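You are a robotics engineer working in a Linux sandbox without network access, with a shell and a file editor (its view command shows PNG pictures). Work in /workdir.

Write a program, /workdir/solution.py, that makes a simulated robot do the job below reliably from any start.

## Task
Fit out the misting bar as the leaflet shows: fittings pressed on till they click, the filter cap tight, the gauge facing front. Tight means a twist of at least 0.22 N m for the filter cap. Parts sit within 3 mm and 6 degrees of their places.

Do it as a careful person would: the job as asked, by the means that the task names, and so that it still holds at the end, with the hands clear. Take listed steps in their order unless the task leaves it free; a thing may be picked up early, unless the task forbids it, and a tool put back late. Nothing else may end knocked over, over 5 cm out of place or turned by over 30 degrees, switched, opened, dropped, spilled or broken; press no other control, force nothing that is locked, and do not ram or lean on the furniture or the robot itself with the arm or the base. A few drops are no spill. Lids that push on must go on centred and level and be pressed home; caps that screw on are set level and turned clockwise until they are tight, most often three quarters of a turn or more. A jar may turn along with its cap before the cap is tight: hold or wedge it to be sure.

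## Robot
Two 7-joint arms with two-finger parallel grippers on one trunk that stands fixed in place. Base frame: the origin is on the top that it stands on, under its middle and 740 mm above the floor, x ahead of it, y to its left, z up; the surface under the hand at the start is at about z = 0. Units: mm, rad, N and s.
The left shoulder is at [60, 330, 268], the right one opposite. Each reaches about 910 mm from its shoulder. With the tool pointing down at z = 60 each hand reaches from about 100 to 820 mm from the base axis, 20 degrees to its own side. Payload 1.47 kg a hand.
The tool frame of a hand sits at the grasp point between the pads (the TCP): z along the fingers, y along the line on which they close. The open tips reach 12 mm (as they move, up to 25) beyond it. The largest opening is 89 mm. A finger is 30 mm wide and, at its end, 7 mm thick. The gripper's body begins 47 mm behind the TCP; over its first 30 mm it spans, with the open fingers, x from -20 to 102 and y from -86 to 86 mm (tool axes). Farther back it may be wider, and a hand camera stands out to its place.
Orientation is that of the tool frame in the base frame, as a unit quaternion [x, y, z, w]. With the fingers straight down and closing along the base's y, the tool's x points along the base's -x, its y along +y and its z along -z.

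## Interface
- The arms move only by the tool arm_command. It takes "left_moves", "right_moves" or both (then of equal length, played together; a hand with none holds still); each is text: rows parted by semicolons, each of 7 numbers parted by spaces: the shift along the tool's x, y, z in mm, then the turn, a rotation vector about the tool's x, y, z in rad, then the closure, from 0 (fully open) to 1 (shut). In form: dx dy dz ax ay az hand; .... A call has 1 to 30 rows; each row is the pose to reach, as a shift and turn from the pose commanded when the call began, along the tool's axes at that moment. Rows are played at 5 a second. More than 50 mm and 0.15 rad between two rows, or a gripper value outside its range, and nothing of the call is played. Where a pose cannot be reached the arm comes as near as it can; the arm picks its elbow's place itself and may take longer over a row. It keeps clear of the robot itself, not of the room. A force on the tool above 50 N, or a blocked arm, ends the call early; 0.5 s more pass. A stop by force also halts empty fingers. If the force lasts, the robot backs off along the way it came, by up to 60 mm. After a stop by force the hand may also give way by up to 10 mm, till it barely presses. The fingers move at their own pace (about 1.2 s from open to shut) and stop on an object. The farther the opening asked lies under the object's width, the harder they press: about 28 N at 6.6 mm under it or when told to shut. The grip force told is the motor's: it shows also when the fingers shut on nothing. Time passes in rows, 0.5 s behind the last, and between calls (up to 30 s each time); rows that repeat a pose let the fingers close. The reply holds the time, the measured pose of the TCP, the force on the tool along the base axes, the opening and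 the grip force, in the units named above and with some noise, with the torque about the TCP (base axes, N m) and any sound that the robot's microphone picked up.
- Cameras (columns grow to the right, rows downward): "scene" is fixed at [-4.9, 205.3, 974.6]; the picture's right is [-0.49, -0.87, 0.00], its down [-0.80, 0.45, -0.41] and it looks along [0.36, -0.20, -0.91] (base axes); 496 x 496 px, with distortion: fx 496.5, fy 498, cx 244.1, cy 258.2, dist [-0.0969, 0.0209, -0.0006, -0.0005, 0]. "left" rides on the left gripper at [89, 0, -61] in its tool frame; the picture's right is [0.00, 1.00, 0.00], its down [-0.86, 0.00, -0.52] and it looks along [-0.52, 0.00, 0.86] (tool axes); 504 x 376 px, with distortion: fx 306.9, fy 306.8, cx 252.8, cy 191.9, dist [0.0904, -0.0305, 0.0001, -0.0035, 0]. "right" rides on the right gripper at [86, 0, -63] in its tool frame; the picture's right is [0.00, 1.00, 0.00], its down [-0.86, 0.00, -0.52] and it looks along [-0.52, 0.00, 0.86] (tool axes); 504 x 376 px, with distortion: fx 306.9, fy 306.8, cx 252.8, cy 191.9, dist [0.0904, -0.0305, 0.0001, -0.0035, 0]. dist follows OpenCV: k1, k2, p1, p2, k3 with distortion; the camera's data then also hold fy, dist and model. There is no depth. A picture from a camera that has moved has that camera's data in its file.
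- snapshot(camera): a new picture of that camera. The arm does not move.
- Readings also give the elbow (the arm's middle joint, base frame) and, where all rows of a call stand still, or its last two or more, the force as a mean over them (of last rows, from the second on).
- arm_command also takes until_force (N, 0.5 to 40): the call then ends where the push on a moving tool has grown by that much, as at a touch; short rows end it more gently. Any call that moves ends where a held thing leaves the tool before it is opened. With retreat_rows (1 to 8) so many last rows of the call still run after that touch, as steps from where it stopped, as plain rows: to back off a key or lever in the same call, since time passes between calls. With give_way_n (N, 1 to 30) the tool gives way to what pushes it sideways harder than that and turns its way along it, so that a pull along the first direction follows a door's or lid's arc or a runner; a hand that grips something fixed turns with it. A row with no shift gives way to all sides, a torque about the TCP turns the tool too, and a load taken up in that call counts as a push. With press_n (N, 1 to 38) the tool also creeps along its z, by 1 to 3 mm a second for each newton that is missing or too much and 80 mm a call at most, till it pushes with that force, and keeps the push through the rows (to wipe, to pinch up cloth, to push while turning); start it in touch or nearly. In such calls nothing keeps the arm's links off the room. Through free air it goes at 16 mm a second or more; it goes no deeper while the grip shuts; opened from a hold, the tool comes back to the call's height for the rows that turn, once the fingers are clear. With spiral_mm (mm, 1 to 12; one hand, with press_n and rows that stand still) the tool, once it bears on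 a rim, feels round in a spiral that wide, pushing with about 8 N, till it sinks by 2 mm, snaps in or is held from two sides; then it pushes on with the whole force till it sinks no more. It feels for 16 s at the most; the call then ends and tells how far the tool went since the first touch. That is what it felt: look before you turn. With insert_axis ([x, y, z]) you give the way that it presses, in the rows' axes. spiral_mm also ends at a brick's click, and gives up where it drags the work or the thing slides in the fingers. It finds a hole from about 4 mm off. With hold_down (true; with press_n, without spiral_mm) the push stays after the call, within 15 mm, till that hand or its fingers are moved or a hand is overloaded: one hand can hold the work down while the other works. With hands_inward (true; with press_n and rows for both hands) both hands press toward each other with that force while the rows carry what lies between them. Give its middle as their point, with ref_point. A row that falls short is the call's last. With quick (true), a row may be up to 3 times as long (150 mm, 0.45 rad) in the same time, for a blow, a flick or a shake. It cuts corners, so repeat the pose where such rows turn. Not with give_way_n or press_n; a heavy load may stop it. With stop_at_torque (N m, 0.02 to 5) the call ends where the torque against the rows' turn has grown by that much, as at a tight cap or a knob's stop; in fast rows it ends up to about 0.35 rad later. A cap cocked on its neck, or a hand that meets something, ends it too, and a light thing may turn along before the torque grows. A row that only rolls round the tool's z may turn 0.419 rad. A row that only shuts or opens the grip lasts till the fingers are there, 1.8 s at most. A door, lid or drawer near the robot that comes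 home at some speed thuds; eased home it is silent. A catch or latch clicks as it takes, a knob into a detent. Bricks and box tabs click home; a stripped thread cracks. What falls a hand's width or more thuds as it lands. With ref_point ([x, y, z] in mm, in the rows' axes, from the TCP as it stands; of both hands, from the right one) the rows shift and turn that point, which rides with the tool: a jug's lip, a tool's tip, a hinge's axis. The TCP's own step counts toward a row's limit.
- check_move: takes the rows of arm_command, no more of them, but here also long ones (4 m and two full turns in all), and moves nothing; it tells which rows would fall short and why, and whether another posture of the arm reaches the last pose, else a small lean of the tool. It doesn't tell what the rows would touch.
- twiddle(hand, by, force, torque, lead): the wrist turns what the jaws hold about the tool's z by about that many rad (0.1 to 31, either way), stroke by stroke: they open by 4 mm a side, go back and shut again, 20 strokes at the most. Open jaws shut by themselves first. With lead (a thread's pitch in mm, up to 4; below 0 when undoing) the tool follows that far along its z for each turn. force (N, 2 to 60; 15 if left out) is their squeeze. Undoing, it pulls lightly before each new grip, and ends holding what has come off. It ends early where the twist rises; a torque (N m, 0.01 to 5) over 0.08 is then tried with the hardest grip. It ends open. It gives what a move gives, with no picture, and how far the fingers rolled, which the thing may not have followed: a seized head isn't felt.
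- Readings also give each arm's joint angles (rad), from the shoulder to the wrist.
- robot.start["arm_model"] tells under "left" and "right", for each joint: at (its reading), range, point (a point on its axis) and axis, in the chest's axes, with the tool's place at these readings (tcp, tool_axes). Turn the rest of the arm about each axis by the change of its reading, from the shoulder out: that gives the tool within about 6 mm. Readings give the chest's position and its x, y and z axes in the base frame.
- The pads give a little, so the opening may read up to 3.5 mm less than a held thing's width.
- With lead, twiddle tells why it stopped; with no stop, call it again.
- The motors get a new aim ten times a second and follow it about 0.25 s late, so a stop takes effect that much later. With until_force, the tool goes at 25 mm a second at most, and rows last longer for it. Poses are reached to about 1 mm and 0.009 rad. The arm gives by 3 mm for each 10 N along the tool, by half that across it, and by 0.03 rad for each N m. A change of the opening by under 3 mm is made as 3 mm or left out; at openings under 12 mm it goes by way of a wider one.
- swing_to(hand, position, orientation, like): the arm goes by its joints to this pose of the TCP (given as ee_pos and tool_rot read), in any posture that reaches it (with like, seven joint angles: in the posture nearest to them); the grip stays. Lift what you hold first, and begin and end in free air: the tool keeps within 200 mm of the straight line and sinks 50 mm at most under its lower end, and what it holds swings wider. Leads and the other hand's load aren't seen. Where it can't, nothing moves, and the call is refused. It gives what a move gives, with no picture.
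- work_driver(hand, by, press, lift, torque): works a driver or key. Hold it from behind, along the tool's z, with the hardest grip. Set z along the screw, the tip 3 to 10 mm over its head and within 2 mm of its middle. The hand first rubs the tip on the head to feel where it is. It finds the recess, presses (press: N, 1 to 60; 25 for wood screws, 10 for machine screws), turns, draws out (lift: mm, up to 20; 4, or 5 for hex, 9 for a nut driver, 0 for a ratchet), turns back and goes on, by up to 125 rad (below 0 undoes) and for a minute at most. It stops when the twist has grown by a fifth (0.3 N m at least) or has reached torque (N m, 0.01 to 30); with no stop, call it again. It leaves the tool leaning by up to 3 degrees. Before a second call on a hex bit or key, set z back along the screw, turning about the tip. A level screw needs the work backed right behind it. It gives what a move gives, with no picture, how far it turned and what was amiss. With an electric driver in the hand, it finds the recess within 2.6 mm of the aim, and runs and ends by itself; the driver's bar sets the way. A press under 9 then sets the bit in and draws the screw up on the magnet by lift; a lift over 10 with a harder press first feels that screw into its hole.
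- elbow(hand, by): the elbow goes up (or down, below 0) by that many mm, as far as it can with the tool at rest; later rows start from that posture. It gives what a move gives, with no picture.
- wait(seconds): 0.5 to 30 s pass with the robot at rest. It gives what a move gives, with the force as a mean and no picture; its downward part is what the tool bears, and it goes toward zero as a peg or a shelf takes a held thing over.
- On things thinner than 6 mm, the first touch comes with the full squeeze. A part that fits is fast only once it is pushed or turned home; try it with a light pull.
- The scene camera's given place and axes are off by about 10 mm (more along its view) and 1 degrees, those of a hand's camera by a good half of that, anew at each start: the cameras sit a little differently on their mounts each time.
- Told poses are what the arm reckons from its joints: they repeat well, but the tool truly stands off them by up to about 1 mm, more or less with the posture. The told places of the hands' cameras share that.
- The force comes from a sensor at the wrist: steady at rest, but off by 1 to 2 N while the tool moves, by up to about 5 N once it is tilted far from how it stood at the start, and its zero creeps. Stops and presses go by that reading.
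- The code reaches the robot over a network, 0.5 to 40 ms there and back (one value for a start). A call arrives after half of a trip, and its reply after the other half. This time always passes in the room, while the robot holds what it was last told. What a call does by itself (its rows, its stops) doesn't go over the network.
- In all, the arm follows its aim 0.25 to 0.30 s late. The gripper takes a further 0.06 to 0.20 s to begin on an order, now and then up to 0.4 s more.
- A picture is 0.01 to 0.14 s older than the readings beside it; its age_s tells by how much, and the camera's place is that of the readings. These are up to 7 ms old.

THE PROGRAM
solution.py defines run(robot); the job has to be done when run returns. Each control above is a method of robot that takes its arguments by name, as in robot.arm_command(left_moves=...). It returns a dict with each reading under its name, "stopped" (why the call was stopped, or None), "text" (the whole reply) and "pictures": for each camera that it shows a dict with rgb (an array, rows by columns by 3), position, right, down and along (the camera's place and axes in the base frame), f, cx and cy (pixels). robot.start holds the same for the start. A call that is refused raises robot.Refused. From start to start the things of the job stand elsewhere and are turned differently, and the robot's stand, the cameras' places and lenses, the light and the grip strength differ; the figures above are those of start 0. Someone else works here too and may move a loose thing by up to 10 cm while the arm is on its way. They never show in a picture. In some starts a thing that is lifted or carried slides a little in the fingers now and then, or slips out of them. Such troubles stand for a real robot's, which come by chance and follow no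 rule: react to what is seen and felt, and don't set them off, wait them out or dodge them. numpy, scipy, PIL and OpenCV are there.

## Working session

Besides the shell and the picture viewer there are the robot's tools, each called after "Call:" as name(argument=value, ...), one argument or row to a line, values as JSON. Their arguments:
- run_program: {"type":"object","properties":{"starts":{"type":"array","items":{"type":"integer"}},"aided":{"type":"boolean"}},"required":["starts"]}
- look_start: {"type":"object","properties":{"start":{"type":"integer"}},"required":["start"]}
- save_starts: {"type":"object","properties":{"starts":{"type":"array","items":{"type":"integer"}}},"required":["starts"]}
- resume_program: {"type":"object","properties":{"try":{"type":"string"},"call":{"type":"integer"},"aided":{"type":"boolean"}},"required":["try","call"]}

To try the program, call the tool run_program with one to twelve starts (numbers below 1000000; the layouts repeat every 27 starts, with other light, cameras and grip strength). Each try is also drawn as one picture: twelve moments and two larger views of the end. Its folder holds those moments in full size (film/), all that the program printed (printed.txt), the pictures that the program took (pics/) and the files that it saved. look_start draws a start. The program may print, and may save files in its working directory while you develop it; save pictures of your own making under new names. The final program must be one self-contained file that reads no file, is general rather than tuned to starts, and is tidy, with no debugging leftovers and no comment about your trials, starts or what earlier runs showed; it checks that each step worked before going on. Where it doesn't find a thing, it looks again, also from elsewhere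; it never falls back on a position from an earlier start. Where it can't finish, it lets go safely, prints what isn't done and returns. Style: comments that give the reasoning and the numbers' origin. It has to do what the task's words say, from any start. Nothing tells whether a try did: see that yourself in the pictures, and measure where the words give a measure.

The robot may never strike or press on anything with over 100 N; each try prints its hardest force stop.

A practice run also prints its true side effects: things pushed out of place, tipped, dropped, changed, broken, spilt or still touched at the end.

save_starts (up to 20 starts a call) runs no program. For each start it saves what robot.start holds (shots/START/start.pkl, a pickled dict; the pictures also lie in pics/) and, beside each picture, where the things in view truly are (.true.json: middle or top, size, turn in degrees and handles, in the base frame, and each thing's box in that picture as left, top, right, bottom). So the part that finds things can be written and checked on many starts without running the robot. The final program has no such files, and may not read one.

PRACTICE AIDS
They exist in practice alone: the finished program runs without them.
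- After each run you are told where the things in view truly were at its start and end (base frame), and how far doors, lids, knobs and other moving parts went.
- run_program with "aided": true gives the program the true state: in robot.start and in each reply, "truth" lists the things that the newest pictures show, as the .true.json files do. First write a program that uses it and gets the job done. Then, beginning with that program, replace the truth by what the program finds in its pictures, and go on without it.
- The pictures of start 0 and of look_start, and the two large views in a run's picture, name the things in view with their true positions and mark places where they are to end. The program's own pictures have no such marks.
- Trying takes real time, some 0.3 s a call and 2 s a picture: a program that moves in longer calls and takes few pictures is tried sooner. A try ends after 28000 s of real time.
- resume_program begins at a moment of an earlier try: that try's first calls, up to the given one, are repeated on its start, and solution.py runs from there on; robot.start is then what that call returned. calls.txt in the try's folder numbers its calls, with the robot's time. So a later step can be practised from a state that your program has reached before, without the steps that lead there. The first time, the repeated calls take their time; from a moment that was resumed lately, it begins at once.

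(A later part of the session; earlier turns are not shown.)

```bash
cd /workdir && ls runs/028_start3 runs/028_start3/pics runs/025_start3 | head -60; cat tools/hook.py; cat tools/tr.sh; cat tools/build.sh; cat exp/side.py; cat runs/028_start3/printed.txt | tail -40
```

```text
runs/025_start3:
calls.txt
film.png
log.pkl
printed.txt
solution.py
states.pkl
trace.txt

runs/028_start3:
calls.txt
film
film.png
pics
printed.txt
solution.py

runs/028_start3/pics:
400_right.json
400_right.png
403_left.json
403_left.png
407_left.json
407_left.png
408_right.json
408_right.png
413_left.json
413_left.png
418_left.json
418_left.png
423_left.json
423_left.png
428_left.json
428_left.png


# ======== development tracing (not part of the final program)
import pickle as _pickle, time as _time, traceback as _tb
_LOG, _DEPTH, _OUT, _T = [], [0], open("trace.txt", "w"), [0.0]
_NAMES = {'cap': 'filter cap', 'tap': 'tap grip', 'coupling': 'hose coupling', 'gauge': 'pressure gauge', 'screen': 'filter screen', 'stopper': 'end stopper', 'stand': 'misting bar stand', 'leaflet': 'leaflet'}
for _c in ('red', 'green', 'yellow'):
    _NAMES[_c + ' riser'] = _c + ' riser pipe'; _NAMES[_c + ' nozzle'] = _c + ' mist nozzle'
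_TRUTH, _BENCH = {}, []
def _v(a, n=1): return "[" + " ".join(f"{x:.{n}f}" for x in np.ravel(a)) + "]"
def _say(s):
    _OUT.write(f"{len(_LOG):4d} t{_T[0]:6.1f} c{_time.process_time():5.0f} " + "  " * _DEPTH[0] + s + "\n"); _OUT.flush()
def _short(a):
    if isinstance(a, Thing): return a.name
    if isinstance(a, Hand): return a.side
    if isinstance(a, Way):
        t = a.frame @ a.hold.tool
        return f"<{a.hand.side[0]} c{a.cost:.1f} phi{angle(a.hold.tool[:3,2],-UP)/DEG:.0f} lean{angle(t[:3,2],-UP)/DEG:.0f}{'u' if t[2,0]>0 else 'd'} w{a.hold.width:.0f} o{a.opening:.0f} h{a.hold.cost:.1f} q{_v(a.joints)}>"
    if isinstance(a, (bool, np.bool_, str)) or a is None: return str(a)
    if isinstance(a, (int, float)): return f"{a:.2f}"
    if isinstance(a, np.ndarray) and a.shape == (4, 4): return "@" + _v(a[:3, 3])
    if isinstance(a, np.ndarray) and a.size <= 7: return _v(a)
    if isinstance(a, (list, tuple)) and len(a) < 13: return "(" + ",".join(map(_short, a)) + ")"
    return "."
def _err(thing, frame):
    t = _TRUTH.get(_NAMES.get(thing.name))
    if frame is None or t is None: return ""
    if thing.name == 'stand': return f" err{_v(frame[:2,3]-t['centre'][:2])} yaw{(heading(frame[:3,0])/DEG-t['yaw']+180)%360-180:.1f}"
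    if thing.flat: return ""
    return f" err{_v(carry(frame,thing.shape.middle)-t['centre'])} tilt {angle(frame[:3,2],UP)/DEG:.1f}/{t.get('tilt')}"
def _state(b):
    h = b.hand
    return dict(corr={x.side: x.correction.copy() for x in b.hands}, held=h.part and (h.part.name, h.grasp.copy(), tuple(h.hold)), hand=h.side, floor=b.floor,
                casts={x.side: np.median(x.casts, 0) if x.casts else None for x in b.hands}, opening={x.side: x.opening for x in b.hands},
                poses={t.name: None if t.pose is None else t.pose.copy() for t in (b.stand, b.leaflet, *b.parts)}, done=dict(_DONE),
                mounted={t.name: None if t.mounted is None else t.mounted.copy() for t in b.parts},
                boards=[(None if t.pose is None else t.pose.copy(), t.shape.slabs[1][2][1] * 2) for t in b.boards])
def _keep(f):
    def fit_out(self, part):
        _STATES[part.name] = dict(_state(self), call=len(_LOG), clutter=self.clutter[0].shape.balls, mount={x.side: x.mount for x in self.hands})
        _pickle.dump(_STATES, open("states.pkl", "wb"))
        r = f(self, part)
        if r: _DONE[part.name] = part.mounted.copy()
        return r
    return fit_out
_STATES, _DONE = {}, {}
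Fitter.fit_out = _keep(Fitter.fit_out)
_init = Fitter.__init__
def _init2(self, robot):
    _init(self, robot); _BENCH[:] = [self]
Fitter.__init__ = _init2
class Spy:
    def __init__(s, robot): s._r, s.start, s.Refused = robot, robot.start, robot.Refused
    def __getattr__(s, name):
        f = getattr(s._r, name)
        def call(**k):
            try: r = f(**k)
            except s.Refused as e:
                _LOG.append((name, k, str(e))); _say(f"!! {name} refused: {e}"); raise
            _LOG.append((name, k, {**r, 'pictures': {c: {n: v for n, v in p.items() if n != 'rgb'} for c, p in (r.get('pictures') or {}).items()}}))
            _T[0] = r.get('t', _T[0])
            if name == 'snapshot':
                if _BENCH: _LOG[-1][2]['state'] = _state(_BENCH[0])
                tr = r.get('truth') or []
                for t in (tr.get('things', []) if isinstance(tr, dict) else tr): _TRUTH[t['name']] = t
                _say(f". snapshot #{sum(l[0]=='snapshot' for l in _LOG)} {k['camera']}")
            elif name != 'check_move':
                h = k.get('hand') or ('left' if 'left_moves' in k else 'right')
                rows = k.get(h + '_moves', '').split(';')
                opt = {n: v for n, v in k.items() if n not in ('left_moves', 'right_moves', 'hand', 'position', 'orientation', 'like', 'insert_axis')}
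                _say(f". {name[:5]} {h[0]} n{len(rows)} {opt or ''} p{_v(r[h+'_ee_pos'])} f{_v(r[h+'_contact_force'])} tz{r[h+'_wrist_torque'][2]:.2f} g{r[h+'_finger_gap']:.1f}"
                     + (f" q{_v(r[h+'_joint angles'])}" if name == 'swing_to' else "") + (f" STOP {r['stopped']}" if r.get('stopped') else "") + (f" HEARD {r['heard']}" if r.get('heard') else ""))
            return r
        return call
def _trace(cls, names):
    for name in names.split():
        if not hasattr(cls, name): continue
        def wrap(f, name=name):
            def g(self, *a, **k):
                _say(f"{name}({', '.join(map(_short, a))})"); _DEPTH[0] += 1
                try: r = f(self, *a, **k)
                except Exception as e:
                    _DEPTH[0] -= 1; _say(f"{name} XX {type(e).__name__}: {e}"); raise
                _DEPTH[0] -= 1
                extra = ""
                if name == 'find': a = (0, a[0])
                if name in ('spot', 'still_there', 'find'): extra = _err(a[1], a[1].pose) + (" at" + _v(a[1].middle, 0) if a[1].pose is not None else "")
                if name == 'sight_load': extra = _err(self.hand.part, self.hand.pose @ self.hand.grasp) if self.hand.part else ''
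                if r is not None or extra: _say(f"{name} -> {_short(r)}{extra}")
                return r
            return g
        setattr(cls, name, wrap(getattr(cls, name)))
_trace(Fitter, "survey adjust_camera spot find still_there take sight_load start_thread in_seat bring_over let_go lay_down insert lay_out mount touch_top press grip_to_turn come_over screw_on read_dial face_front recover seated fit_out inspect set_down free_hand catch_up")
def _watch(name, show):
    f = globals()[name]
    def g(*a):
        r = f(*a); _say(f"{name}: {show(a, r)}"); return r
    globals()[name] = g
_watch('locate_load', lambda a, r: f"views {len(a[0])} score {r[1]:.2f} foot{_v(r[0][:3,3]-a[2][:3,3])} tilt {angle(r[0][:3,2],a[2][:3,2])/DEG:.1f} each{_v([agreement([v],a[1].shape,r[0])[0] for v in a[0]],2)} doubt {doubt(a[0],a[1].shape,r[0]):.2f}")
_print = print
def print(*a):
    _say("PRINT " + " ".join(map(str, a))); _print(*a)
_run = run
def run(robot):
    try: _run(Spy(robot))
    except BaseException:
        _say(_tb.format_exc()); raise
    finally:
        _pickle.dump(({**robot.start, 'pictures': {c: {n: v for n, v in p.items() if n != 'rgb'} for c, p in robot.start['pictures'].items()}}, _LOG), open("log.pkl", "wb"))
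#!/bin/bash
# tr.sh RUN FROM TO [all]
f=$(ls -d /workdir/runs/$1*|head -1)/trace.txt
if [ -n "$4" ]; then pat="^$"; else pat="swing\|snapshot\|still_there(\|check_grasp(\|spot(\|set_down("; fi
awk -v a=$2 -v b=$3 '$1>=a && $1<=b' $f | grep -v "$pat" | sed 's/ c *[0-9]* / /; s/  */ /g; s/arm_c //; s/; the commanded pose is now the measured one//' | cut -c1-190
#!/bin/bash
cd /workdir
if [ "$1" = final ]; then cat src/[a-z]_*.py > solution.py; else shift; cat src/[a-z]_*.py "$@" tools/hook.py > solution.py; fi
python3 -m py_compile solution.py && wc -l solution.py


SEQ=[('swing_to', {'hand': 'left', 'position': [298.8705297730929, 588.4122537257117, 324.6437628012053], 'like': [-0.8885703253225925, 0.13116317108229167, -0.020999999999999998, 1.6248247920681336, 0.11633863455090465, 2.043099935348344, 0.16479864809503342], 'orientation': [0.8159056615502521, 0.4766843065521136, -0.2798113306786765, 0.16963384851203658]}), ('swing_to', {'hand': 'left', 'position': [284.46400379352514, -38.67482282096591, 296.2502050435845], 'like': [0.8848593493548149, 0.36132634216458337, 0.0, 1.3976495841362673, 0.2346772691018093, 1.9861998706966875, -0.4834027038099329], 'orientation': [0.726458047834568, -0.6095706815545175, -0.3124841605897733, 0.05509934941589044]}), ('snapshot', {'camera': 'left'}), ('arm_command', {'right_moves': '13.2359 -0.8512 8.6274 0.0228 -0.0265 -0.0177 1.0000', 'until_force': 6.0}), ('arm_command', {'right_moves': '1.7134 0.0517 0.9295 -0.0000 0.0000 0.0000 1.0000;3.4269 0.1035 1.8590 -0.0000 0.0000 0.0000 1.0000;5.1403 0.1552 2.7884 -0.0000 0.0000 0.0000 1.0000;6.8537 0.2069 3.7179 -0.0000 0.0000 0.0000 1.0000;8.5672 0.2586 4.6474 -0.0000 0.0000 0.0000 1.0000;10.2806 0.3104 5.5769 -0.0000 0.0000 0.0000 1.0000', 'until_force': 4}), ('arm_command', {'right_moves':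 '2.1769 -0.0343 1.2328 0.0000 0.0000 0.0000 1.0000'}), ('snapshot', {'camera': 'left'})]
def run(robot):
    class L(Link):
        def __init__(s, robot): s.robot, s.reply, s.sounds = robot, robot.start, []
    link = L(robot); side = "right"
    h = Hand.__new__(Hand); h.side, h.link, h.robot = side, link, robot
    h.part = None; h.opening = 0; h.commanded = h.pose
    for n,k in SEQ:
        r = getattr(robot,n)(**k)
        if n=='snapshot': print([t for t in r.get("truth", []) if "red" in t["name"]])
    robot.snapshot(camera="right")
    for k in range(16):
        h.shift(-1.3*UP); print(h.pose[:3,3].round(1), h.force, link.sounds)
        if k%4==3:
            r=robot.snapshot(camera="left"); print([(t['centre'],t['tilt']) for t in r.get("truth", []) if "red mist" in t["name"]])
        if link.sounds: break
[{'name': 'red riser pipe', 'centre': [175.0, 45.0, 75.0], 'size': [21.0, 21.0, 76.0], 'yaw': 134.0, 'tilt': 0, 'foot_top_z': [37.0, 113.0]}, {'name': 'red mist nozzle', 'centre': [176.0, 45.0, 150.0], 'size': [19.0, 19.0, 32.0], 'yaw': 55.0, 'tilt': 1, 'foot_top_z': [134.0, 167.0]}]
[{'name': 'red riser pipe', 'centre': [175.0, 45.0, 75.0], 'size': [21.0, 21.0, 76.0], 'yaw': 134.0, 'tilt': 0, 'foot_top_z': [37.0, 113.0]}, {'name': 'red mist nozzle', 'centre': [175.0, 46.0, 128.0], 'size': [19.0, 19.0, 32.0], 'yaw': 55.0, 'tilt': 2, 'foot_top_z': [111.0, 145.0]}]
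[186.9  68.  127.1] [0.7 0.7 6.9] []
[186.7  67.9 126.9] [1.8 1.  7.6] []
[186.8  67.8 126.2] [2.  0.9 9.9] []
[186.7  67.9 125.8] [ 1.7  0.8 13. ] []
[([175.0, 46.0, 126.0], 3)]
[186.9  67.7 124.6] [ 1.6  0.8 12.7] []
[186.8  67.8 124.3] [ 1.9  0.  15.1] []
[186.8  68.1 124. ] [ 1.8  0.  17.1] []
[186.8  68.4 123.5] [ 1.5  0.2 19.4] []
[([175.0, 46.0, 124.0], 4)]
[186.8  69.  122.9] [ 1.7  0.3 22.3] []
[186.8  69.  122.8] [ 1.1  1.2 23.1] []
[187.   69.3 122.1] [ 1.   1.3 25.2] []
[186.9  69.5 121.6] [ 2.5  1.8 26.3] []
[([175.0, 47.0, 123.0], 8)]
[186.8  69.5 120. ] [ 2.   1.7 26.9] []
[186.9  69.9 119.1] [ 1.   0.9 25.7] []
[186.7  69.4 117.7] [ 2.6  2.  25.5] []
[186.8  69.6 115. ] [ 2.7  2.  24.2] []
[([175.0, 47.0, 123.0], 6)]
```

```bash
cd /workdir && mkdir -p data && python3 - <<'E'
import cv2, numpy as np, json, glob
ims=[]
for n in ['403_left','407_left','413_left','418_left','423_left','428_left']:
    im=cv2.imread(f'runs/028_start3/pics/{n}.png')
    ims.append(im)
cv2.imwrite('view/a.png', np.vstack([np.hstack(ims[:2])]))
E
```

```text
(no output)
```

View /workdir/view/a.png

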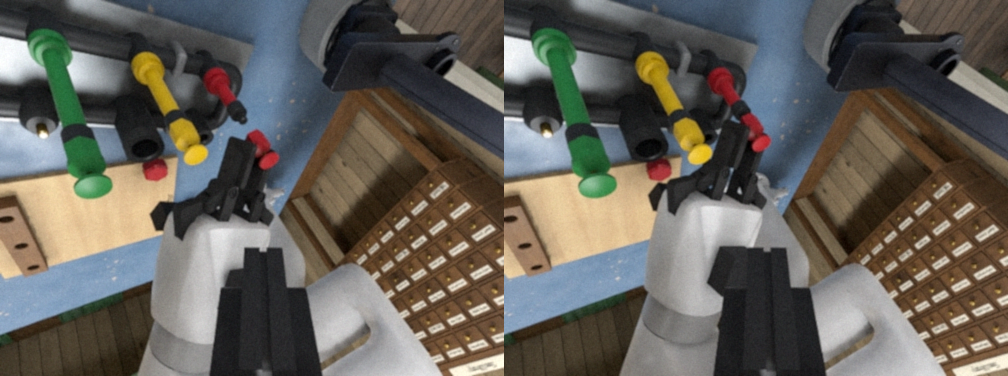

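```bash
cd /workdir && for r in 025_start0 025_start12 025_start13 025_start3; do echo == $r; grep -n "fit_out(\|set_down ->\|HEARD\|PRINT" runs/$r/trace.txt | sed 's/ c *[0-9]* / /; s/  */ /g; s/arm_c //' | cut -d: -f2- | cut -c1-110 | awk '{ if ($0 ~ /set_down/) printf "%s ", $NF; else print "\n" $0 }' | grep -v '^$' | head -70; done
```

```text
== 025_start0
 79 t 145.5 fit_out(green riser)
0.86 
 127 t 244.9 . l n1 p[325.9 -71.8 188.4] f[-1.3 1.7 19.3] tz0.00 g0.0 HEARD snap
 129 t 247.3 fit_out(yellow riser)
0.73 
 169 t 320.7 . l n1 p[255.6 -69.4 163.4] f[-1.1 2.5 25.0] tz0.01 g0.0 HEARD snap
 171 t 323.4 fit_out(red riser)
-0.16 
 239 t 408.6 . l n1 p[185.6 -68.1 138.5] f[-1.4 2.1 31.8] tz0.04 g0.0 HEARD snap
 241 t 411.2 fit_out(green nozzle)
1.28 
 290 t 493.6 . r n1 p[326.9 -67.8 209.6] f[0.0 -0.1 13.2] tz0.02 g0.0 HEARD snap
 291 t 495.2 fit_out(yellow nozzle)
25.50 1.70 
 362 t 620.3 . l n1 p[255.5 -68.8 186.6] f[-0.4 -0.1 13.4] tz0.00 g0.0 HEARD snap
 364 t 622.7 fit_out(red nozzle)
2.33 
 406 t 691.2 . l n1 p[184.7 -67.9 160.9] f[0.0 0.1 13.0] tz0.01 g0.0 HEARD snap
 408 t 693.8 fit_out(stopper)
24.51 0.63 
 482 t 861.5 . l n1 p[396.0 -73.5 99.4] f[-3.1 3.6 29.5] tz0.00 g0.0 HEARD snap
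 484 t 864.2 fit_out(screen)
0.02 
 519 t 942.0 fit_out(cap)
 524 t 954.3 PRINT cap: no longer in place: gauge
2.49 
 649 t1196.8 fit_out(coupling)
1.39 
 692 t1274.3 . r n1 p[398.7 2.8 122.2] f[-0.8 -1.1 20.6] tz0.00 g0.0 HEARD snap
 694 t1276.9 fit_out(tap)
-0.83 
 735 t1352.8 . r n1 p[334.3 3.9 87.0] f[-2.8 -3.4 22.7] tz0.03 g0.0 HEARD snap
 737 t1355.8 fit_out(gauge)
0.28 
 810 t1490.2 . r n1 p[178.4 6.4 133.2] f[-1.5 -5.2 36.4] tz0.01 g0.0 HEARD snap
 814 t1498.7 PRINT The misting bar is fitted out.
== 025_start12
 100 t 175.0 fit_out(green riser)
-0.81 
 148 t 265.6 . l n1 p[303.5 32.6 187.0] f[-2.7 2.8 37.7] tz0.01 g0.0 HEARD snap
 150 t 267.9 fit_out(yellow riser)
 153 t 276.6 PRINT yellow riser: no longer in place: coupling
0.91 
 208 t 381.3 . l n1 p[307.5 -36.9 162.1] f[-1.3 0.8 19.5] tz0.00 g0.0 HEARD snap
 210 t 383.9 fit_out(red riser)
-0.62 
 249 t 461.6 . l n1 p[311.8 -106.0 137.1] f[-1.1 2.1 27.8] tz0.01 g0.0 HEARD snap
 251 t 464.1 fit_out(green nozzle)
 251 t 464.1 PRINT green nozzle: the green nozzle can't be got hold of
 259 t 506.0 PRINT green nozzle: the green nozzle can't be got hold of
 267 t 543.2 PRINT green nozzle: the green nozzle can't be got hold of
 275 t 579.9 PRINT green nozzle: the green nozzle can't be got hold of
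 283 t 617.0 PRINT green nozzle: the green nozzle can't be got hold of
 291 t 654.1 PRINT green nozzle: the green nozzle can't be got hold of
 299 t 691.2 PRINT green nozzle: the green nozzle can't be got hold of
 307 t 728.5 PRINT green nozzle: the green nozzle can't be got hold of
 309 t 760.2 fit_out(yellow nozzle)
3.54 4.57 3.69 4.35 
 415 t 921.3 PRINT yellow nozzle: the yellow nozzle does not find its seat
16.09 4.06 4.77 4.65 4.53 
 534 t1095.8 PRINT yellow nozzle: the yellow nozzle does not find its seat
13.66 
 566 t1149.2 . r n5 p[399.6 86.1 226.4] f[-0.4 1.0 -0.3] tz-0.01 g0.0 STOP stopped in row 5 (right hand): the 
 566 t1149.2 PRINT yellow nozzle: the yellow nozzle slipped out
4.69 4.40 4.39 3.29 
 794 t1379.0 PRINT yellow nozzle: the yellow nozzle does not find its seat
 798 t1386.5 . l n7 {'until_force': 6.0} p[407.7 -116.5 169.1] f[0.3 -0.7 -1.2] tz0.09 g0.0 STOP stopped in ro
4.10 4.00 
 989 t1591.3 PRINT yellow nozzle: the yellow nozzle does not find its seat
25.55 6.50 6.80 7.40 
1159 t1869.7 PRINT yellow nozzle: the yellow nozzle does not find its seat
26.10 6.81 
1265 t2031.2 PRINT yellow nozzle: the yellow nozzle can't be brought to its place as it is held
24.33 6.57 6.65 6.35 6.64 
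1390 t2204.8 PRINT yellow nozzle: the yellow nozzle does not find its seat
23.91 
1406 t2229.4 fit_out(red nozzle)
24.21 28.63 
1473 t2398.4 . swing l n1 p[353.2 426.6 244.1] f[0.5 -0.3 -0.7] tz0.05 g0.0 q[0.6 -0.3 -0.3 2.4 -0.7 1.6 2.2] 
1473 t2398.4 PRINT red nozzle: the red nozzle slipped out
4.30 3.54 4.15 3.57 
1589 t2576.5 PRINT red nozzle: the red nozzle does not find its seat
16.50 3.00 3.36 3.35 2.56 
1723 t2786.9 . l n1 p[311.9 -106.5 160.8] f[0.7 -0.1 17.0] tz0.01 g0.0 HEARD snap
1725 t2789.5 fit_out(stopper)
-0.55 
1763 t2866.1 . l n1 p[304.2 112.6 100.2] f[-3.9 1.7 19.2] tz-0.02 g0.0 HEARD snap
1765 t2868.9 fit_out(screen)
0.69 
1827 t2958.5 fit_out(cap)
2.89 
1929 t3158.8 PRINT cap: the right hand's swing was stopped: stopped (right hand): the held thing left the tool
1951 t3198.9 PRINT cap: the right hand's swing was stopped: stopped (right hand): the held thing left the tool
1988 t3272.9 fit_out(coupling)
1.11 
2067 t3399.1 . r n1 p[227.3 99.4 122.5] f[-1.1 0.7 13.6] tz0.00 g0.0 HEARD snap
2069 t3401.6 fit_out(tap)
-0.46 
2111 t3480.5 . r n1 p[231.5 34.8 86.9] f[-4.2 -4.9 29.7] tz0.02 g0.0 HEARD snap
2113 t3483.6 fit_out(gauge)
23.17 2.62 
2206 t3670.0 . r n1 p[239.8 -121.0 133.5] f[-6.2 -2.5 20.7] tz0.03 g0.0 HEARD snap
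2210 t3678.1 PRINT Not done: green nozzle, yellow nozzle
== 025_start13
 99 t 176.2 fit_out(green riser)
2.51 
 141 t 258.4 . l n1 p[207.2 -42.3 187.9] f[-1.6 2.7 21.7] tz0.00 g0.0 HEARD snap
 143 t 261.5 fit_out(yellow riser)
-0.23 
 183 t 338.4 . l n1 p[276.5 -35.0 162.3] f[-0.4 2.8 31.3] tz-0.02 g0.0 HEARD snap
 185 t 340.9 fit_out(red riser)
0.13 
 229 t 431.2 . r n1 p[345.4 -30.3 137.4] f[-3.6 -2.6 26.5] tz0.01 g0.0 HEARD snap
 231 t 433.7 fit_out(green nozzle)
5.93 5.63 5.23 5.53 
 400 t 519.5 PRINT green nozzle: the green nozzle does not find its seat
15.74 3.28 4.25 2.98 
 506 t 682.0 PRINT green nozzle: the green nozzle is not in its seat
2.33 
 549 t 747.5 PRINT green nozzle: the left hand's swing was stopped: stopped (left hand): the held thing left t
 565 t 771.2 . l n1 p[209.1 -42.1 209.9] f[2.2 -0.2 27.1] tz0.00 g0.0 HEARD snap
 566 t 772.8 fit_out(yellow nozzle)
3.80 5.14 5.66 5.36 
 668 t 926.0 PRINT yellow nozzle: the yellow nozzle does not find its seat
16.08 3.57 3.52 4.28 4.07 
 787 t1111.1 PRINT yellow nozzle: the yellow nozzle does not find its seat
16.02 3.82 3.20 4.21 3.46 
 922 t1320.3 PRINT yellow nozzle: the yellow nozzle does not find its seat
15.60 4.13 4.83 4.56 4.73 
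1037 t1488.8 PRINT yellow nozzle: the yellow nozzle does not find its seat
15.10 2.12 
1103 t1595.8 . r n1 p[276.1 -35.6 185.2] f[-1.6 1.0 20.8] tz0.00 g0.0 HEARD snap
1105 t1598.2 fit_out(red nozzle)
2.67 
1153 t1676.5 . l n1 p[347.4 -29.9 160.3] f[-1.5 3.0 18.8] tz-0.01 g0.0 HEARD snap
1155 t1679.0 fit_out(stopper)
24.77 -0.29 
1251 t1830.4 . l n1 p[137.5 -47.9 98.8] f[-1.8 3.8 12.8] tz0.00 g0.0 HEARD snap
1253 t1833.2 fit_out(screen)
-0.38 
1291 t1915.7 fit_out(cap)
1296 t1928.6 PRINT cap: no longer in place: cap
2.72 
1417 t2155.8 fit_out(coupling)
1451 t2219.7 PRINT coupling: no free way for the right hand
1469 t2267.3 PRINT coupling: something is in the right hand's way
1487 t2313.9 PRINT coupling: something is in the left hand's way
1502 t2349.2 PRINT coupling: something is in the left hand's way
1542 t2424.8 PRINT coupling: no free way for the right hand
1561 t2479.3 PRINT coupling: something is in the right hand's way
1579 t2523.5 PRINT coupling: something is in the left hand's way
1601 t2573.9 PRINT coupling: something is in the right hand's way
1603 t2575.9 fit_out(tap)
-0.31 
1646 t2656.3 . l n1 p[208.7 -113.2 87.4] f[-1.6 5.7 28.3] tz-0.01 g0.0 HEARD snap
1648 t2659.2 fit_out(gauge)
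-0.22 
1754 t2841.3 . r n1 p[363.1 -100.4 133.8] f[0.1 -0.5 0.2] tz0.00 g0.0 STOP stopped in row 1 (right hand): the 
1758 t2849.3 PRINT Not done: coupling
== 025_start3
 76 t 138.6 fit_out(green riser)
-0.21 
 118 t 225.5 . l n1 p[313.5 14.6 186.9] f[-3.4 2.3 32.1] tz0.01 g0.0 HEARD snap
 120 t 227.9 fit_out(yellow riser)
 125 t 243.3 PRINT yellow riser: no longer in place: red nozzle
1.42 
 180 t 339.6 . l n1 p[244.9 29.1 162.1] f[-1.2 2.6 23.5] tz0.01 g0.0 HEARD snap
 182 t 342.1 fit_out(red riser)
0.39 
 219 t 412.0 . l n1 p[175.6 46.2 137.0] f[-1.7 1.2 32.8] tz-0.01 g0.0 HEARD snap
 221 t 414.5 fit_out(green nozzle)
1.71 
 272 t 501.2 . l n1 p[312.1 15.2 209.5] f[-0.1 1.2 13.4] tz-0.01 g0.0 HEARD snap
 273 t 502.8 fit_out(yellow nozzle)
 279 t 516.5 PRINT yellow nozzle: no longer in place: yellow nozzle
2.12 
 335 t 603.3 . l n1 p[244.5 31.3 184.6] f[0.5 1.2 19.2] tz-0.02 g0.0 HEARD snap
 337 t 605.6 fit_out(red nozzle)
5.61 4.87 4.87 6.16 
 522 t 863.5 PRINT red nozzle: the red nozzle does not find its seat
16.57 7.63 7.83 7.23 7.23 
 730 t1031.2 PRINT red nozzle: the red nozzle does not find its seat
15.06 6.08 6.45 6.85 6.55 
 878 t1253.1 PRINT red nozzle: the red nozzle does not find its seat
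17.46 5.93 6.26 6.84 5.91 
1028 t1487.3 PRINT red nozzle: the red nozzle does not find its seat
13.95 6.30 5.50 6.03 5.88 
1148 t1667.8 PRINT red nozzle: the red nozzle does not find its seat
12.80 4.99 4.19 3.39 4.19 
1382 t1887.5 PRINT red nozzle: the red nozzle does not find its seat
14.53 5.95 5.95 6.15 6.05 
1577 t2055.3 PRINT red nozzle: the red nozzle does not find its seat
16.06 5.81 5.16 6.18 5.88 
1689 t2215.6 PRINT red nozzle: the red nozzle does not find its seat
14.12 
1707 t2243.1 fit_out(stopper)
0.44 
1755 t2344.4 . l n1 p[380.0 0.1 97.9] f[-3.1 4.7 16.3] tz-0.03 g0.0 HEARD snap
1757 t2347.1 fit_out(screen)
0.15 
1798 t2429.7 fit_out(cap)
3.32 
1906 t2640.2 fit_out(coupling)
1929 t2666.0 PRINT coupling: no free way for the left hand
1941 t2697.6 PRINT coupling: something is in the left hand's way
1953 t2728.9 PRINT coupling: something is in the left hand's way
1970 t2787.5 PRINT coupling: something is in the right hand's way
1991 t2840.3 PRINT coupling: something is in the right hand's way
2008 t2892.6 PRINT coupling: something is in the left hand's way
2049 t2986.2 PRINT coupling: no free way for the right hand
2068 t3055.6 PRINT coupling: something is in the right hand's way
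2070 t3057.5 fit_out(tap)
-1.10 
2112 t3133.0 . r n1 p[333.9 84.5 86.7] f[-2.3 -4.0 21.4] tz-0.05 g0.0 HEARD snap
2114 t3135.9 fit_out(gauge)
0.28 
2206 t3298.2 PRINT gauge: the gauge does not turn to the front
2254 t3383.3 . r n1 p[182.4 118.1 133.1] f[-1.3 -3.0 26.7] tz-0.03 g0.0 HEARD snap
2259 t3394.3 PRINT Not done: red nozzle, coupling
```

```bash
cd /workdir && tools/tr.sh 025_start13 1080 1105; echo; tools/tr.sh 025_start13 484 566 | grep -v "still_there" | head -90
```

```text
1080 t1568.0 sight_load -> None err[1.7 0.1 -2.9] tilt 3.3/3
1081 t1569.2 . r n1 {'until_force': 6.0} p[299.7 -38.8 167.0] f[0.7 0.9 -1.2] tz0.17 g18.7
1082 t1571.1 . r n6 {'until_force': 4} p[300.3 -39.3 158.8] f[1.1 -0.1 -0.4] tz0.16 g18.7 STOP stopped in row 6 (right hand): the force on the tool changed by as much as was asked; the comma
1083 t1571.9 . r n1 p[300.0 -39.3 157.7] f[1.5 -0.4 3.8] tz0.19 g18.7
1084 t1572.6 . r n1 p[300.5 -39.2 157.0] f[0.1 -1.1 5.5] tz0.19 g18.7
1085 t1573.4 . r n1 p[300.5 -39.2 157.0] f[-0.1 -1.0 5.5] tz0.20 g18.7
1086 t1574.2 . r n1 p[300.3 -39.5 157.0] f[1.3 1.2 3.8] tz0.15 g18.7
1087 t1574.9 . r n1 p[300.3 -39.6 157.0] f[1.0 1.6 5.6] tz0.16 g18.7
1088 t1575.7 . r n1 p[300.4 -39.6 156.2] f[1.1 0.6 5.7] tz0.12 g18.7
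1089 t1576.4 . r n1 p[300.0 -39.5 157.5] f[2.8 0.8 -0.9] tz0.09 g18.7
1089 t1576.4 set_down -> 2.12
1089 t1576.4 let_go(30.80)
1090 t1577.6 . r n1 p[299.8 -40.0 157.6] f[1.2 0.5 -0.9] tz0.13 g30.8
1091 t1578.7 . r n3 p[299.0 -39.4 176.8] f[0.8 0.7 -0.8] tz0.15 g30.8
1092 t1579.7 . r n2 p[297.9 -39.0 219.6] f[1.0 0.6 -0.2] tz0.14 g30.8
1092 t1579.7 press(yellow nozzle)
1092 t1579.7 touch_top(yellow nozzle)
1093 t1582.0 . r n1 p[297.9 -38.8 219.3] f[0.8 0.4 -0.8] tz0.11 g0.0
1093 t1582.0 come_over(yellow nozzle, <r c0.0 phi0 lean0u w0 o0 h0.0 q[0.9 -0.4 0.0 2.3 0.0 1.2 -2.5]>)
1095 t1586.4 still_there -> True err[0.1 -1.0] yaw-0.4 at[259 -74 93]
1095 t1586.4 come_over -> @[276.1 -36.6 186.2]
1096 t1589.2 . r n3 {'until_force': 6.0} p[276.6 -36.2 203.3] f[1.1 0.5 -0.6] tz0.02 g0.0
1097 t1591.3 . r n11 {'until_force': 3} p[276.7 -35.9 193.0] f[1.2 0.2 -0.2] tz0.01 g0.0 STOP stopped in row 8 (right hand): the force on the tool changed by as much as was asked; the comman
1097 t1591.3 touch_top -> @[276.1 -36.6 186.2]
1098 t1592.1 . r n1 p[277.3 -36.1 192.9] f[0.9 0.7 4.7] tz0.02 g0.0
1099 t1592.8 . r n1 p[276.7 -34.7 191.7] f[1.2 0.2 8.5] tz0.02 g0.0
1100 t1593.6 . r n1 p[277.1 -35.3 190.5] f[1.3 0.2 11.8] tz0.02 g0.0
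1101 t1594.3 . r n1 p[278.0 -35.2 189.6] f[1.0 0.3 16.2] tz0.01 g0.0
1102 t1595.1 . r n1 p[276.8 -35.2 189.1] f[1.2 0.3 20.2] tz0.02 g0.0
1103 t1595.8 . r n1 p[276.1 -35.6 185.2] f[-1.6 1.0 20.8] tz0.00 g0.0 HEARD snap
1104 t1597.4 . r n5 p[276.3 -36.3 202.5] f[0.9 0.4 -0.3] tz0.01 g0.0
1105 t1598.2 . r n1 p[275.2 -37.6 220.2] f[0.9 0.9 -0.5] tz0.00 g0.0
1105 t1598.2 fit_out -> True
1105 t1598.2 fit_out(red nozzle)
1105 t1598.2 mount(red nozzle)
1105 t1598.2 take(red nozzle, <l c4.7 phi60 lean57u w18 o31 h1.5 q[0.7 1.1 -1.0 1.4 0.5 2.1 2.6]>)

 484 t 646.4 locate_load: views 2 score 0.54 foot[-0.0 -0.4 0.4] tilt 2.1 each[0.46 0.51] doubt 0.19
 487 t 652.0 locate_load: views 3 score 0.57 foot[-0.3 0.0 0.5] tilt 2.2 each[0.46 0.50 0.50] doubt 0.13
 489 t 658.5 sight_load -> None err[-0.2 -1.3 -2.0] tilt 2.3/3
 490 t 659.7 . l n1 {'until_force': 6.0} p[222.0 -21.2 194.2] f[-0.3 0.9 1.7] tz0.08 g17.9
 491 t 661.6 . l n6 {'until_force': 4} p[221.6 -21.5 186.4] f[-0.4 0.2 2.7] tz0.07 g17.9 STOP stopped in row 6 (left hand): the force on the tool changed by as much as was asked; the command
 492 t 662.4 . l n1 p[221.8 -21.9 186.2] f[-1.1 0.9 6.0] tz0.04 g17.9
 493 t 663.1 . l n1 p[221.8 -21.7 185.9] f[-1.9 0.0 7.5] tz0.05 g17.9
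 494 t 663.9 . l n1 p[221.7 -22.0 185.2] f[-0.9 2.0 9.0] tz0.01 g17.9
 495 t 664.6 . l n1 p[221.7 -21.7 185.2] f[-0.4 0.4 7.8] tz0.04 g17.9
 496 t 665.4 . l n1 p[221.7 -21.7 185.2] f[-0.4 0.7 7.8] tz0.06 g17.9
 497 t 666.1 . l n1 p[221.7 -21.7 185.2] f[-0.6 0.5 9.7] tz0.04 g17.9
 498 t 666.9 . l n1 p[221.3 -21.9 185.6] f[0.9 0.7 3.0] tz0.10 g17.9
 498 t 666.9 set_down -> 2.98
 498 t 666.9 let_go(30.80)
 499 t 668.0 . l n1 p[220.8 -21.7 186.3] f[-0.4 0.9 1.7] tz0.10 g31.2
 500 t 669.2 . l n3 p[221.2 -21.2 206.6] f[-0.3 0.7 1.6] tz0.07 g31.2
 501 t 669.9 . l n1 p[221.8 -20.4 220.4] f[-0.3 0.9 1.9] tz0.08 g31.2
 501 t 669.9 press(green nozzle)
 501 t 669.9 touch_top(green nozzle)
 502 t 672.4 . l n1 p[221.6 -20.5 220.0] f[-0.1 0.7 1.7] tz0.06 g0.0
 502 t 672.4 come_over(green nozzle, <l c0.0 phi0 lean0u w0 o0 h0.0 q[1.2 -0.3 0.0 2.2 -0.0 1.2 -2.4]>)
 504 t 677.1 come_over -> @[206.6 -40.7 211.2]
 505 t 680.0 . l n3 {'until_force': 6.0} p[206.6 -40.3 228.3] f[-0.1 0.2 0.2] tz0.00 g0.0
 506 t 682.0 . l n11 {'until_force': 3} p[206.9 -41.2 219.4] f[0.1 0.3 1.3] tz0.00 g0.0 STOP stopped in row 8 (left hand): the force on the tool changed by as much as was asked; the commande
 506 t 682.0 press XX Setback: the green nozzle is not in its seat
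 506 t 682.0 PRINT green nozzle: the green nozzle is not in its seat
 506 t 682.0 recover(green nozzle, .)
 506 t 682.0 free_hand()
 507 t 682.8 . l n1 p[206.6 -40.4 229.4] f[-0.1 0.4 0.0] tz-0.01 g0.0
 507 t 682.8 catch_up(())
 507 t 682.8 mount(green nozzle)
 507 t 682.8 take(green nozzle, <l c1.1 phi0 lean0d w18 o31 h1.0 q[1.2 -0.3 0.0 2.2 -0.0 1.2 1.8]>)
 508 t 687.5 . l n1 p[206.6 -40.2 229.0] f[-0.2 0.2 0.2] tz0.00 g30.8
 511 t 694.6 . l n2 {'until_force': 6.0} p[206.7 -39.8 243.4] f[-0.1 0.2 0.2] tz0.00 g30.8
 513 t 696.0 . l n1 {'until_force': 6.0} p[206.7 -39.9 228.0] f[0.0 0.3 0.3] tz0.00 g30.8
 514 t 698.5 . l n10 {'until_force': 4} p[206.9 -39.6 198.0] f[0.0 0.3 0.3] tz0.00 g30.8
 515 t 699.9 . l n1 p[206.9 -39.6 197.9] f[0.1 0.4 0.2] tz0.00 g18.3
 516 t 701.2 . l n4 p[206.7 -39.2 223.3] f[-0.1 0.2 0.0] tz0.00 g18.3
 517 t 702.0 . l n1 p[206.4 -39.0 230.8] f[-0.1 0.2 0.0] tz-0.01 g18.3
 517 t 702.0 insert(green nozzle)
 517 t 702.0 bring_over(., 183.20, stand)
 520 t 705.3 . l n2 {'until_force': 6.0} p[207.0 -40.6 219.0] f[-0.1 0.0 0.5] tz0.00 g18.3
 521 t 705.3 bring_over -> (@[207.1 -40.7 156.5],30.80,.)
 521 t 705.3 sight_load(.)
 530 t 721.3 locate_load: views 2 score 0.56 foot[-1.2 -0.2 1.5] tilt 2.5 each[0.41 0.58] doubt 0.15
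 534 t 727.8 locate_load: views 3 score 0.62 foot[-1.3 -0.2 1.5] tilt 2.8 each[0.39 0.61 0.58] doubt 0.14
 536 t 733.2 sight_load -> None err[0.2 -0.7 -2.5] tilt 2.6/1
 537 t 734.3 . l n1 {'until_force': 6.0} p[206.8 -40.8 205.2] f[-0.5 0.1 0.2] tz0.00 g18.3
 538 t 736.2 . l n6 {'until_force': 4} p[206.3 -41.5 196.9] f[-0.6 0.5 1.3] tz0.00 g18.3 STOP stopped in row 6 (left hand): the force on the tool changed by as much as was asked; the command
 539 t 737.0 . l n1 p[206.5 -41.3 196.9] f[-2.6 -0.1 3.9] tz-0.01 g18.3
 540 t 737.7 . l n1 p[206.5 -41.4 196.1] f[-1.8 0.6 6.2] tz0.00 g18.3
 541 t 738.5 . l n1 p[206.4 -41.5 196.0] f[-1.9 1.2 7.5] tz0.00 g18.3
 542 t 739.2 . l n1 p[206.4 -41.5 196.0] f[-1.8 1.3 7.5] tz0.00 g18.3
 543 t 740.0 . l n1 p[206.4 -41.5 196.0] f[-1.7 1.2 7.5] tz0.00 g18.3
 544 t 740.8 . l n1 p[206.1 -41.0 196.0] f[0.3 -1.3 4.6] tz0.01 g18.3
 545 t 741.5 . l n1 p[206.2 -41.0 196.1] f[-0.1 -2.3 2.3] tz0.00 g18.3
 545 t 741.5 set_down -> 2.33
 545 t 741.5 let_go(30.80)
 546 t 742.7 . l n1 p[205.9 -40.1 194.9] f[0.0 0.1 0.1] tz0.00 g30.8
 547 t 743.8 . l n3 p[206.0 -40.2 215.6] f[-0.2 0.1 0.1] tz0.00 g30.8
 547 t 743.8 press(green nozzle)
 547 t 743.8 touch_top(green nozzle)
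 548 t 746.5 . l n1 p[206.0 -40.5 216.5] f[-0.1 -0.5 2.7] tz0.00 g0.0
 548 t 746.5 come_over(green nozzle, <l c0.0 phi0 lean0d w0 o0 h0.0 q[1.2 -0.3 0.0 2.2 -0.0 1.2 1.8]>)
 549 t 747.5 recover(green nozzle, .)
 549 t 747.5 free_hand()
 550 t 748.2 . l n1 p[205.9 -40.3 243.2] f[-0.2 0.2 0.1] tz-0.01 g0.0
 550 t 748.2 catch_up(())
 550 t 748.2 in_seat(green nozzle)
 550 t 748.2 touch_top(green nozzle)
 550 t 748.2 come_over(green nozzle, <l c0.0 phi0 lean0u w0 o0 h0.0 q[1.2 -0.3 0.0 2.2 -0.0 1.2 -1.1]>)
 552 t 753.4 come_over -> @[206.8 -41.2 211.2]
 553 t 756.2 . l n3 {'until_force': 6.0} p[206.6 -40.6 228.6] f[0.0 0.3 0.3] tz0.00 g0.0
 554 t 758.6 . l n11 {'until_force': 3} p[206.8 -40.6 216.5] f[-0.3 0.2 1.0] tz0.00 g0.0 STOP stopped in row 9 (left hand): the force on the tool changed by as much as was asked; the command
 554 t 758.6 touch_top -> @[206.8 -41.2 211.2]
 554 t 758.6 in_seat -> True
 554 t 758.6 press(green nozzle)
 554 t 758.6 touch_top(green nozzle)
 554 t 758.6 come_over(green nozzle, <l c0.0 phi0 lean0u w0 o0 h0.0 q[1.2 -0.3 0.0 2.2 -0.0 1.2 -1.1]>)
 556 t 760.8 come_over -> @[206.9 -41.3 211.2]
 557 t 763.6 . l n3 {'until_force': 6.0} p[207.6 -41.0 228.1] f[-0.2 0.3 0.2] tz0.00 g0.0
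 558 t 766.0 . l n11 {'until_force': 3} p[207.5 -41.6 216.3] f[-0.2 0.4 0.8] tz0.00 g0.0 STOP stopped in row 9 (left hand): the force on the tool changed by as much as was asked; the command
 558 t 766.0 touch_top -> @[206.9 -41.3 211.2]
 559 t 766.7 . l n1 p[207.6 -41.4 216.2] f[-0.3 0.3 5.2] tz0.00 g0.0
 560 t 767.5 . l n1 p[207.5 -43.0 216.1] f[0.1 0.6 10.9] tz0.01 g0.0
 561 t 768.2 . l n1 p[208.3 -42.4 215.4] f[-0.1 0.8 15.2] tz0.00 g0.0
 562 t 769.0 . l n1 p[208.4 -42.8 214.9] f[-0.1 0.6 19.4] tz0.00 g0.0
 563 t 769.7 . l n1 p[207.6 -42.5 214.4] f[-0.2 0.5 23.8] tz0.00 g0.0
 564 t 770.5 . l n1 p[207.1 -42.2 213.8] f[-0.2 0.6 27.8] tz0.00 g0.0
 565 t 771.2 . l n1 p[209.1 -42.1 209.9] f[2.2 -0.2 27.1] tz0.00 g0.0 HEARD snap
```

```bash
cd /workdir && for r in 025_start0 025_start12 025_start13 025_start3; do echo == $r; grep "fit_out(\|sight_load ->" runs/$r/trace.txt | sed 's/.*fit_out(\(.*\))/\n\1:/; s/.*None err//; s/ tilt / t/' | tr '\n' ' ' | sed 's/  /\n/g' | cut -c1-200; done; grep -h "still_there -> True.*yaw" runs/025_start13/trace.txt | head -5
```

```text
== 025_start0
 green riser: [-2.0 -0.6 0.3] t0.4/0
yellow riser: [-0.2 0.6 -0.2] t0.8/0
red riser: [-0.5 -0.1 0.5] t0.2/1
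green nozzle: [-0.1 0.4 -1.5] t2.1/1
yellow nozzle: [-1.9 0.3 -1.0] t1.2/1
red nozzle: [-0.8 -1.2 -0.7] t0.8/1
stopper: [-1.0 -3.1 -0.4] t4.2/2
screen: [0.7 -0.8 -2.1] t0.8/0
cap: [-1.0 -1.0 -0.6] t0.3/0
coupling: [0.3 1.0 -0.2] t0.6/0
tap: [-0.3 0.3 -0.3] t1.6/0
gauge: [0.8 1.1 0.2] t1.6/0 
== 025_start12
 green riser: [-1.0 -0.8 0.0] t0.4/0
yellow riser: [-0.5 0.4 -0.2] t0.3/0
red riser: [-1.1 0.3 -0.3] t1.4/0
green nozzle:
yellow nozzle: [0.7 0.2 -1.5] t1.7/2 [1.1 -0.3 -1.8] t0.3/1 [1.2 -0.7 -2.1] t0.7/0 [0.7 -0.0 -1.9] t1.5/1 [1.6 1.2 -1.4] t6.0/5 [0.8 0.7 -1.9] t1.8/2 [1.7 0.7 -1.6] t0.2/3 [0.8 0.8 -1.8] t0.2/3 [-0.7 
red nozzle: [0.6 0.1 -2.0] t0.3/1 [-0.1 -0.6 -2.0] t1.6/1 [0.6 -0.4 -2.2] t0.9/2 [1.4 -0.2 -2.1] t0.5/2 [0.8 -0.3 -1.5] t4.7/4 [1.0 -0.6 -2.4] t0.5/1 [-0.1 -0.2 -2.5] t0.2/1 [0.3 -0.3 -1.5] t1.6/1
stopper: [0.3 0.1 -1.3] t2.4/1
screen: [0.2 0.4 0.5] t0.0/180
cap: [-70.6 292.8 96.7] t1.7/0
coupling: [-0.5 0.3 -1.0] t2.0/2
tap: [0.2 0.9 -0.1] t0.7/0
gauge: [-3.4 1.6 0.7] t2.4/0 
== 025_start13
 green riser: [0.7 0.1 0.1] t0.3/0
yellow riser: [0.5 -0.9 -0.0] t0.1/0
red riser: [-0.6 0.0 -0.1] t0.5/0
green nozzle: [0.1 0.8 -0.6] t0.1/2 [0.2 1.2 -1.3] t0.0/3 [0.2 1.3 -1.1] t0.0/5 [-0.1 1.8 -1.4] t0.0/5 [-0.2 -0.5 -2.1] t1.6/3 [-0.0 -0.6 -1.7] t0.7/2 [-0.2 -1.3 -2.0] t2.3/3 [0.2 -0.7 -2.5] t2.6/1
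yellow nozzle: [-0.1 0.2 -0.1] t4.7/0 [-1.0 -1.0 0.3] t2.8/4 [-0.5 -1.0 0.2] t0.4/2 [-1.0 -1.4 -0.3] t0.3/1 [0.3 -0.8 -1.1] t2.1/2 [1.0 -0.4 -0.4] t2.6/3 [-0.7 0.1 0.2] t1.4/2 [0.0 -0.1 0.2] t2.1/3 [1
red nozzle: [1.4 0.7 -0.0] t0.7/2
stopper: [0.6 -0.6 0.5] t0.2/1
screen: [-0.2 0.0 0.6] t0.9/0
cap: [0.9 0.0 -0.2] t1.6/0
coupling:
tap: [0.7 -0.6 -0.7] t1.2/1
gauge: [1.7 -3.6 -0.6] t2.4/0 
== 025_start3
 green riser: [0.0 -0.6 1.1] t0.4/0
yellow riser: [-0.4 -0.5 0.6] t0.7/0
red riser: [0.6 0.2 -0.3] t0.5/0
green nozzle: [0.3 -1.4 -1.8] t3.2/3
yellow nozzle: [-0.7 -1.1 -0.8] t2.0/1
red nozzle: [1.4 1.5 -0.6] t2.1/1 [0.7 1.9 -1.1] t2.5/2 [1.3 1.7 -0.4] t0.6/2 [1.4 2.1 -1.2] t0.5/2 [0.5 -0.1 1.7] t0.3/1 [0.5 0.0 1.1] t0.0/1 [-0.4 -0.2 0.9] t0.0/3 [0.1 -0.4 1.2] t0.1/3 [1.8 1.9 -0.
stopper: [1.3 -0.2 0.8] t0.3/4
screen: [1.2 0.9 0.2] t2.4/0
cap: [-0.6 -0.4 0.4] t1.7/0
coupling:
tap: [0.3 -0.1 -0.5] t0.8/0
gauge: [1.8 1.4 -0.1] t2.3/2 
 111 t 204.0 c   46         still_there -> True err[1.2 0.4] yaw-0.3 at[260 -73 37]
 113 t 210.4 c   46         still_there -> True err[1.3 0.3] yaw-0.3 at[260 -73 37]
 135 t 246.0 c   49         still_there -> True err[0.3 -0.3] yaw-0.3 at[259 -73 37]
 155 t 285.8 c   53         still_there -> True err[0.7 -0.6] yaw-0.4 at[260 -74 82]
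 157 t 291.4 c   54         still_there -> True err[0.6 -0.1] yaw-0.3 at[260 -73 82]
```

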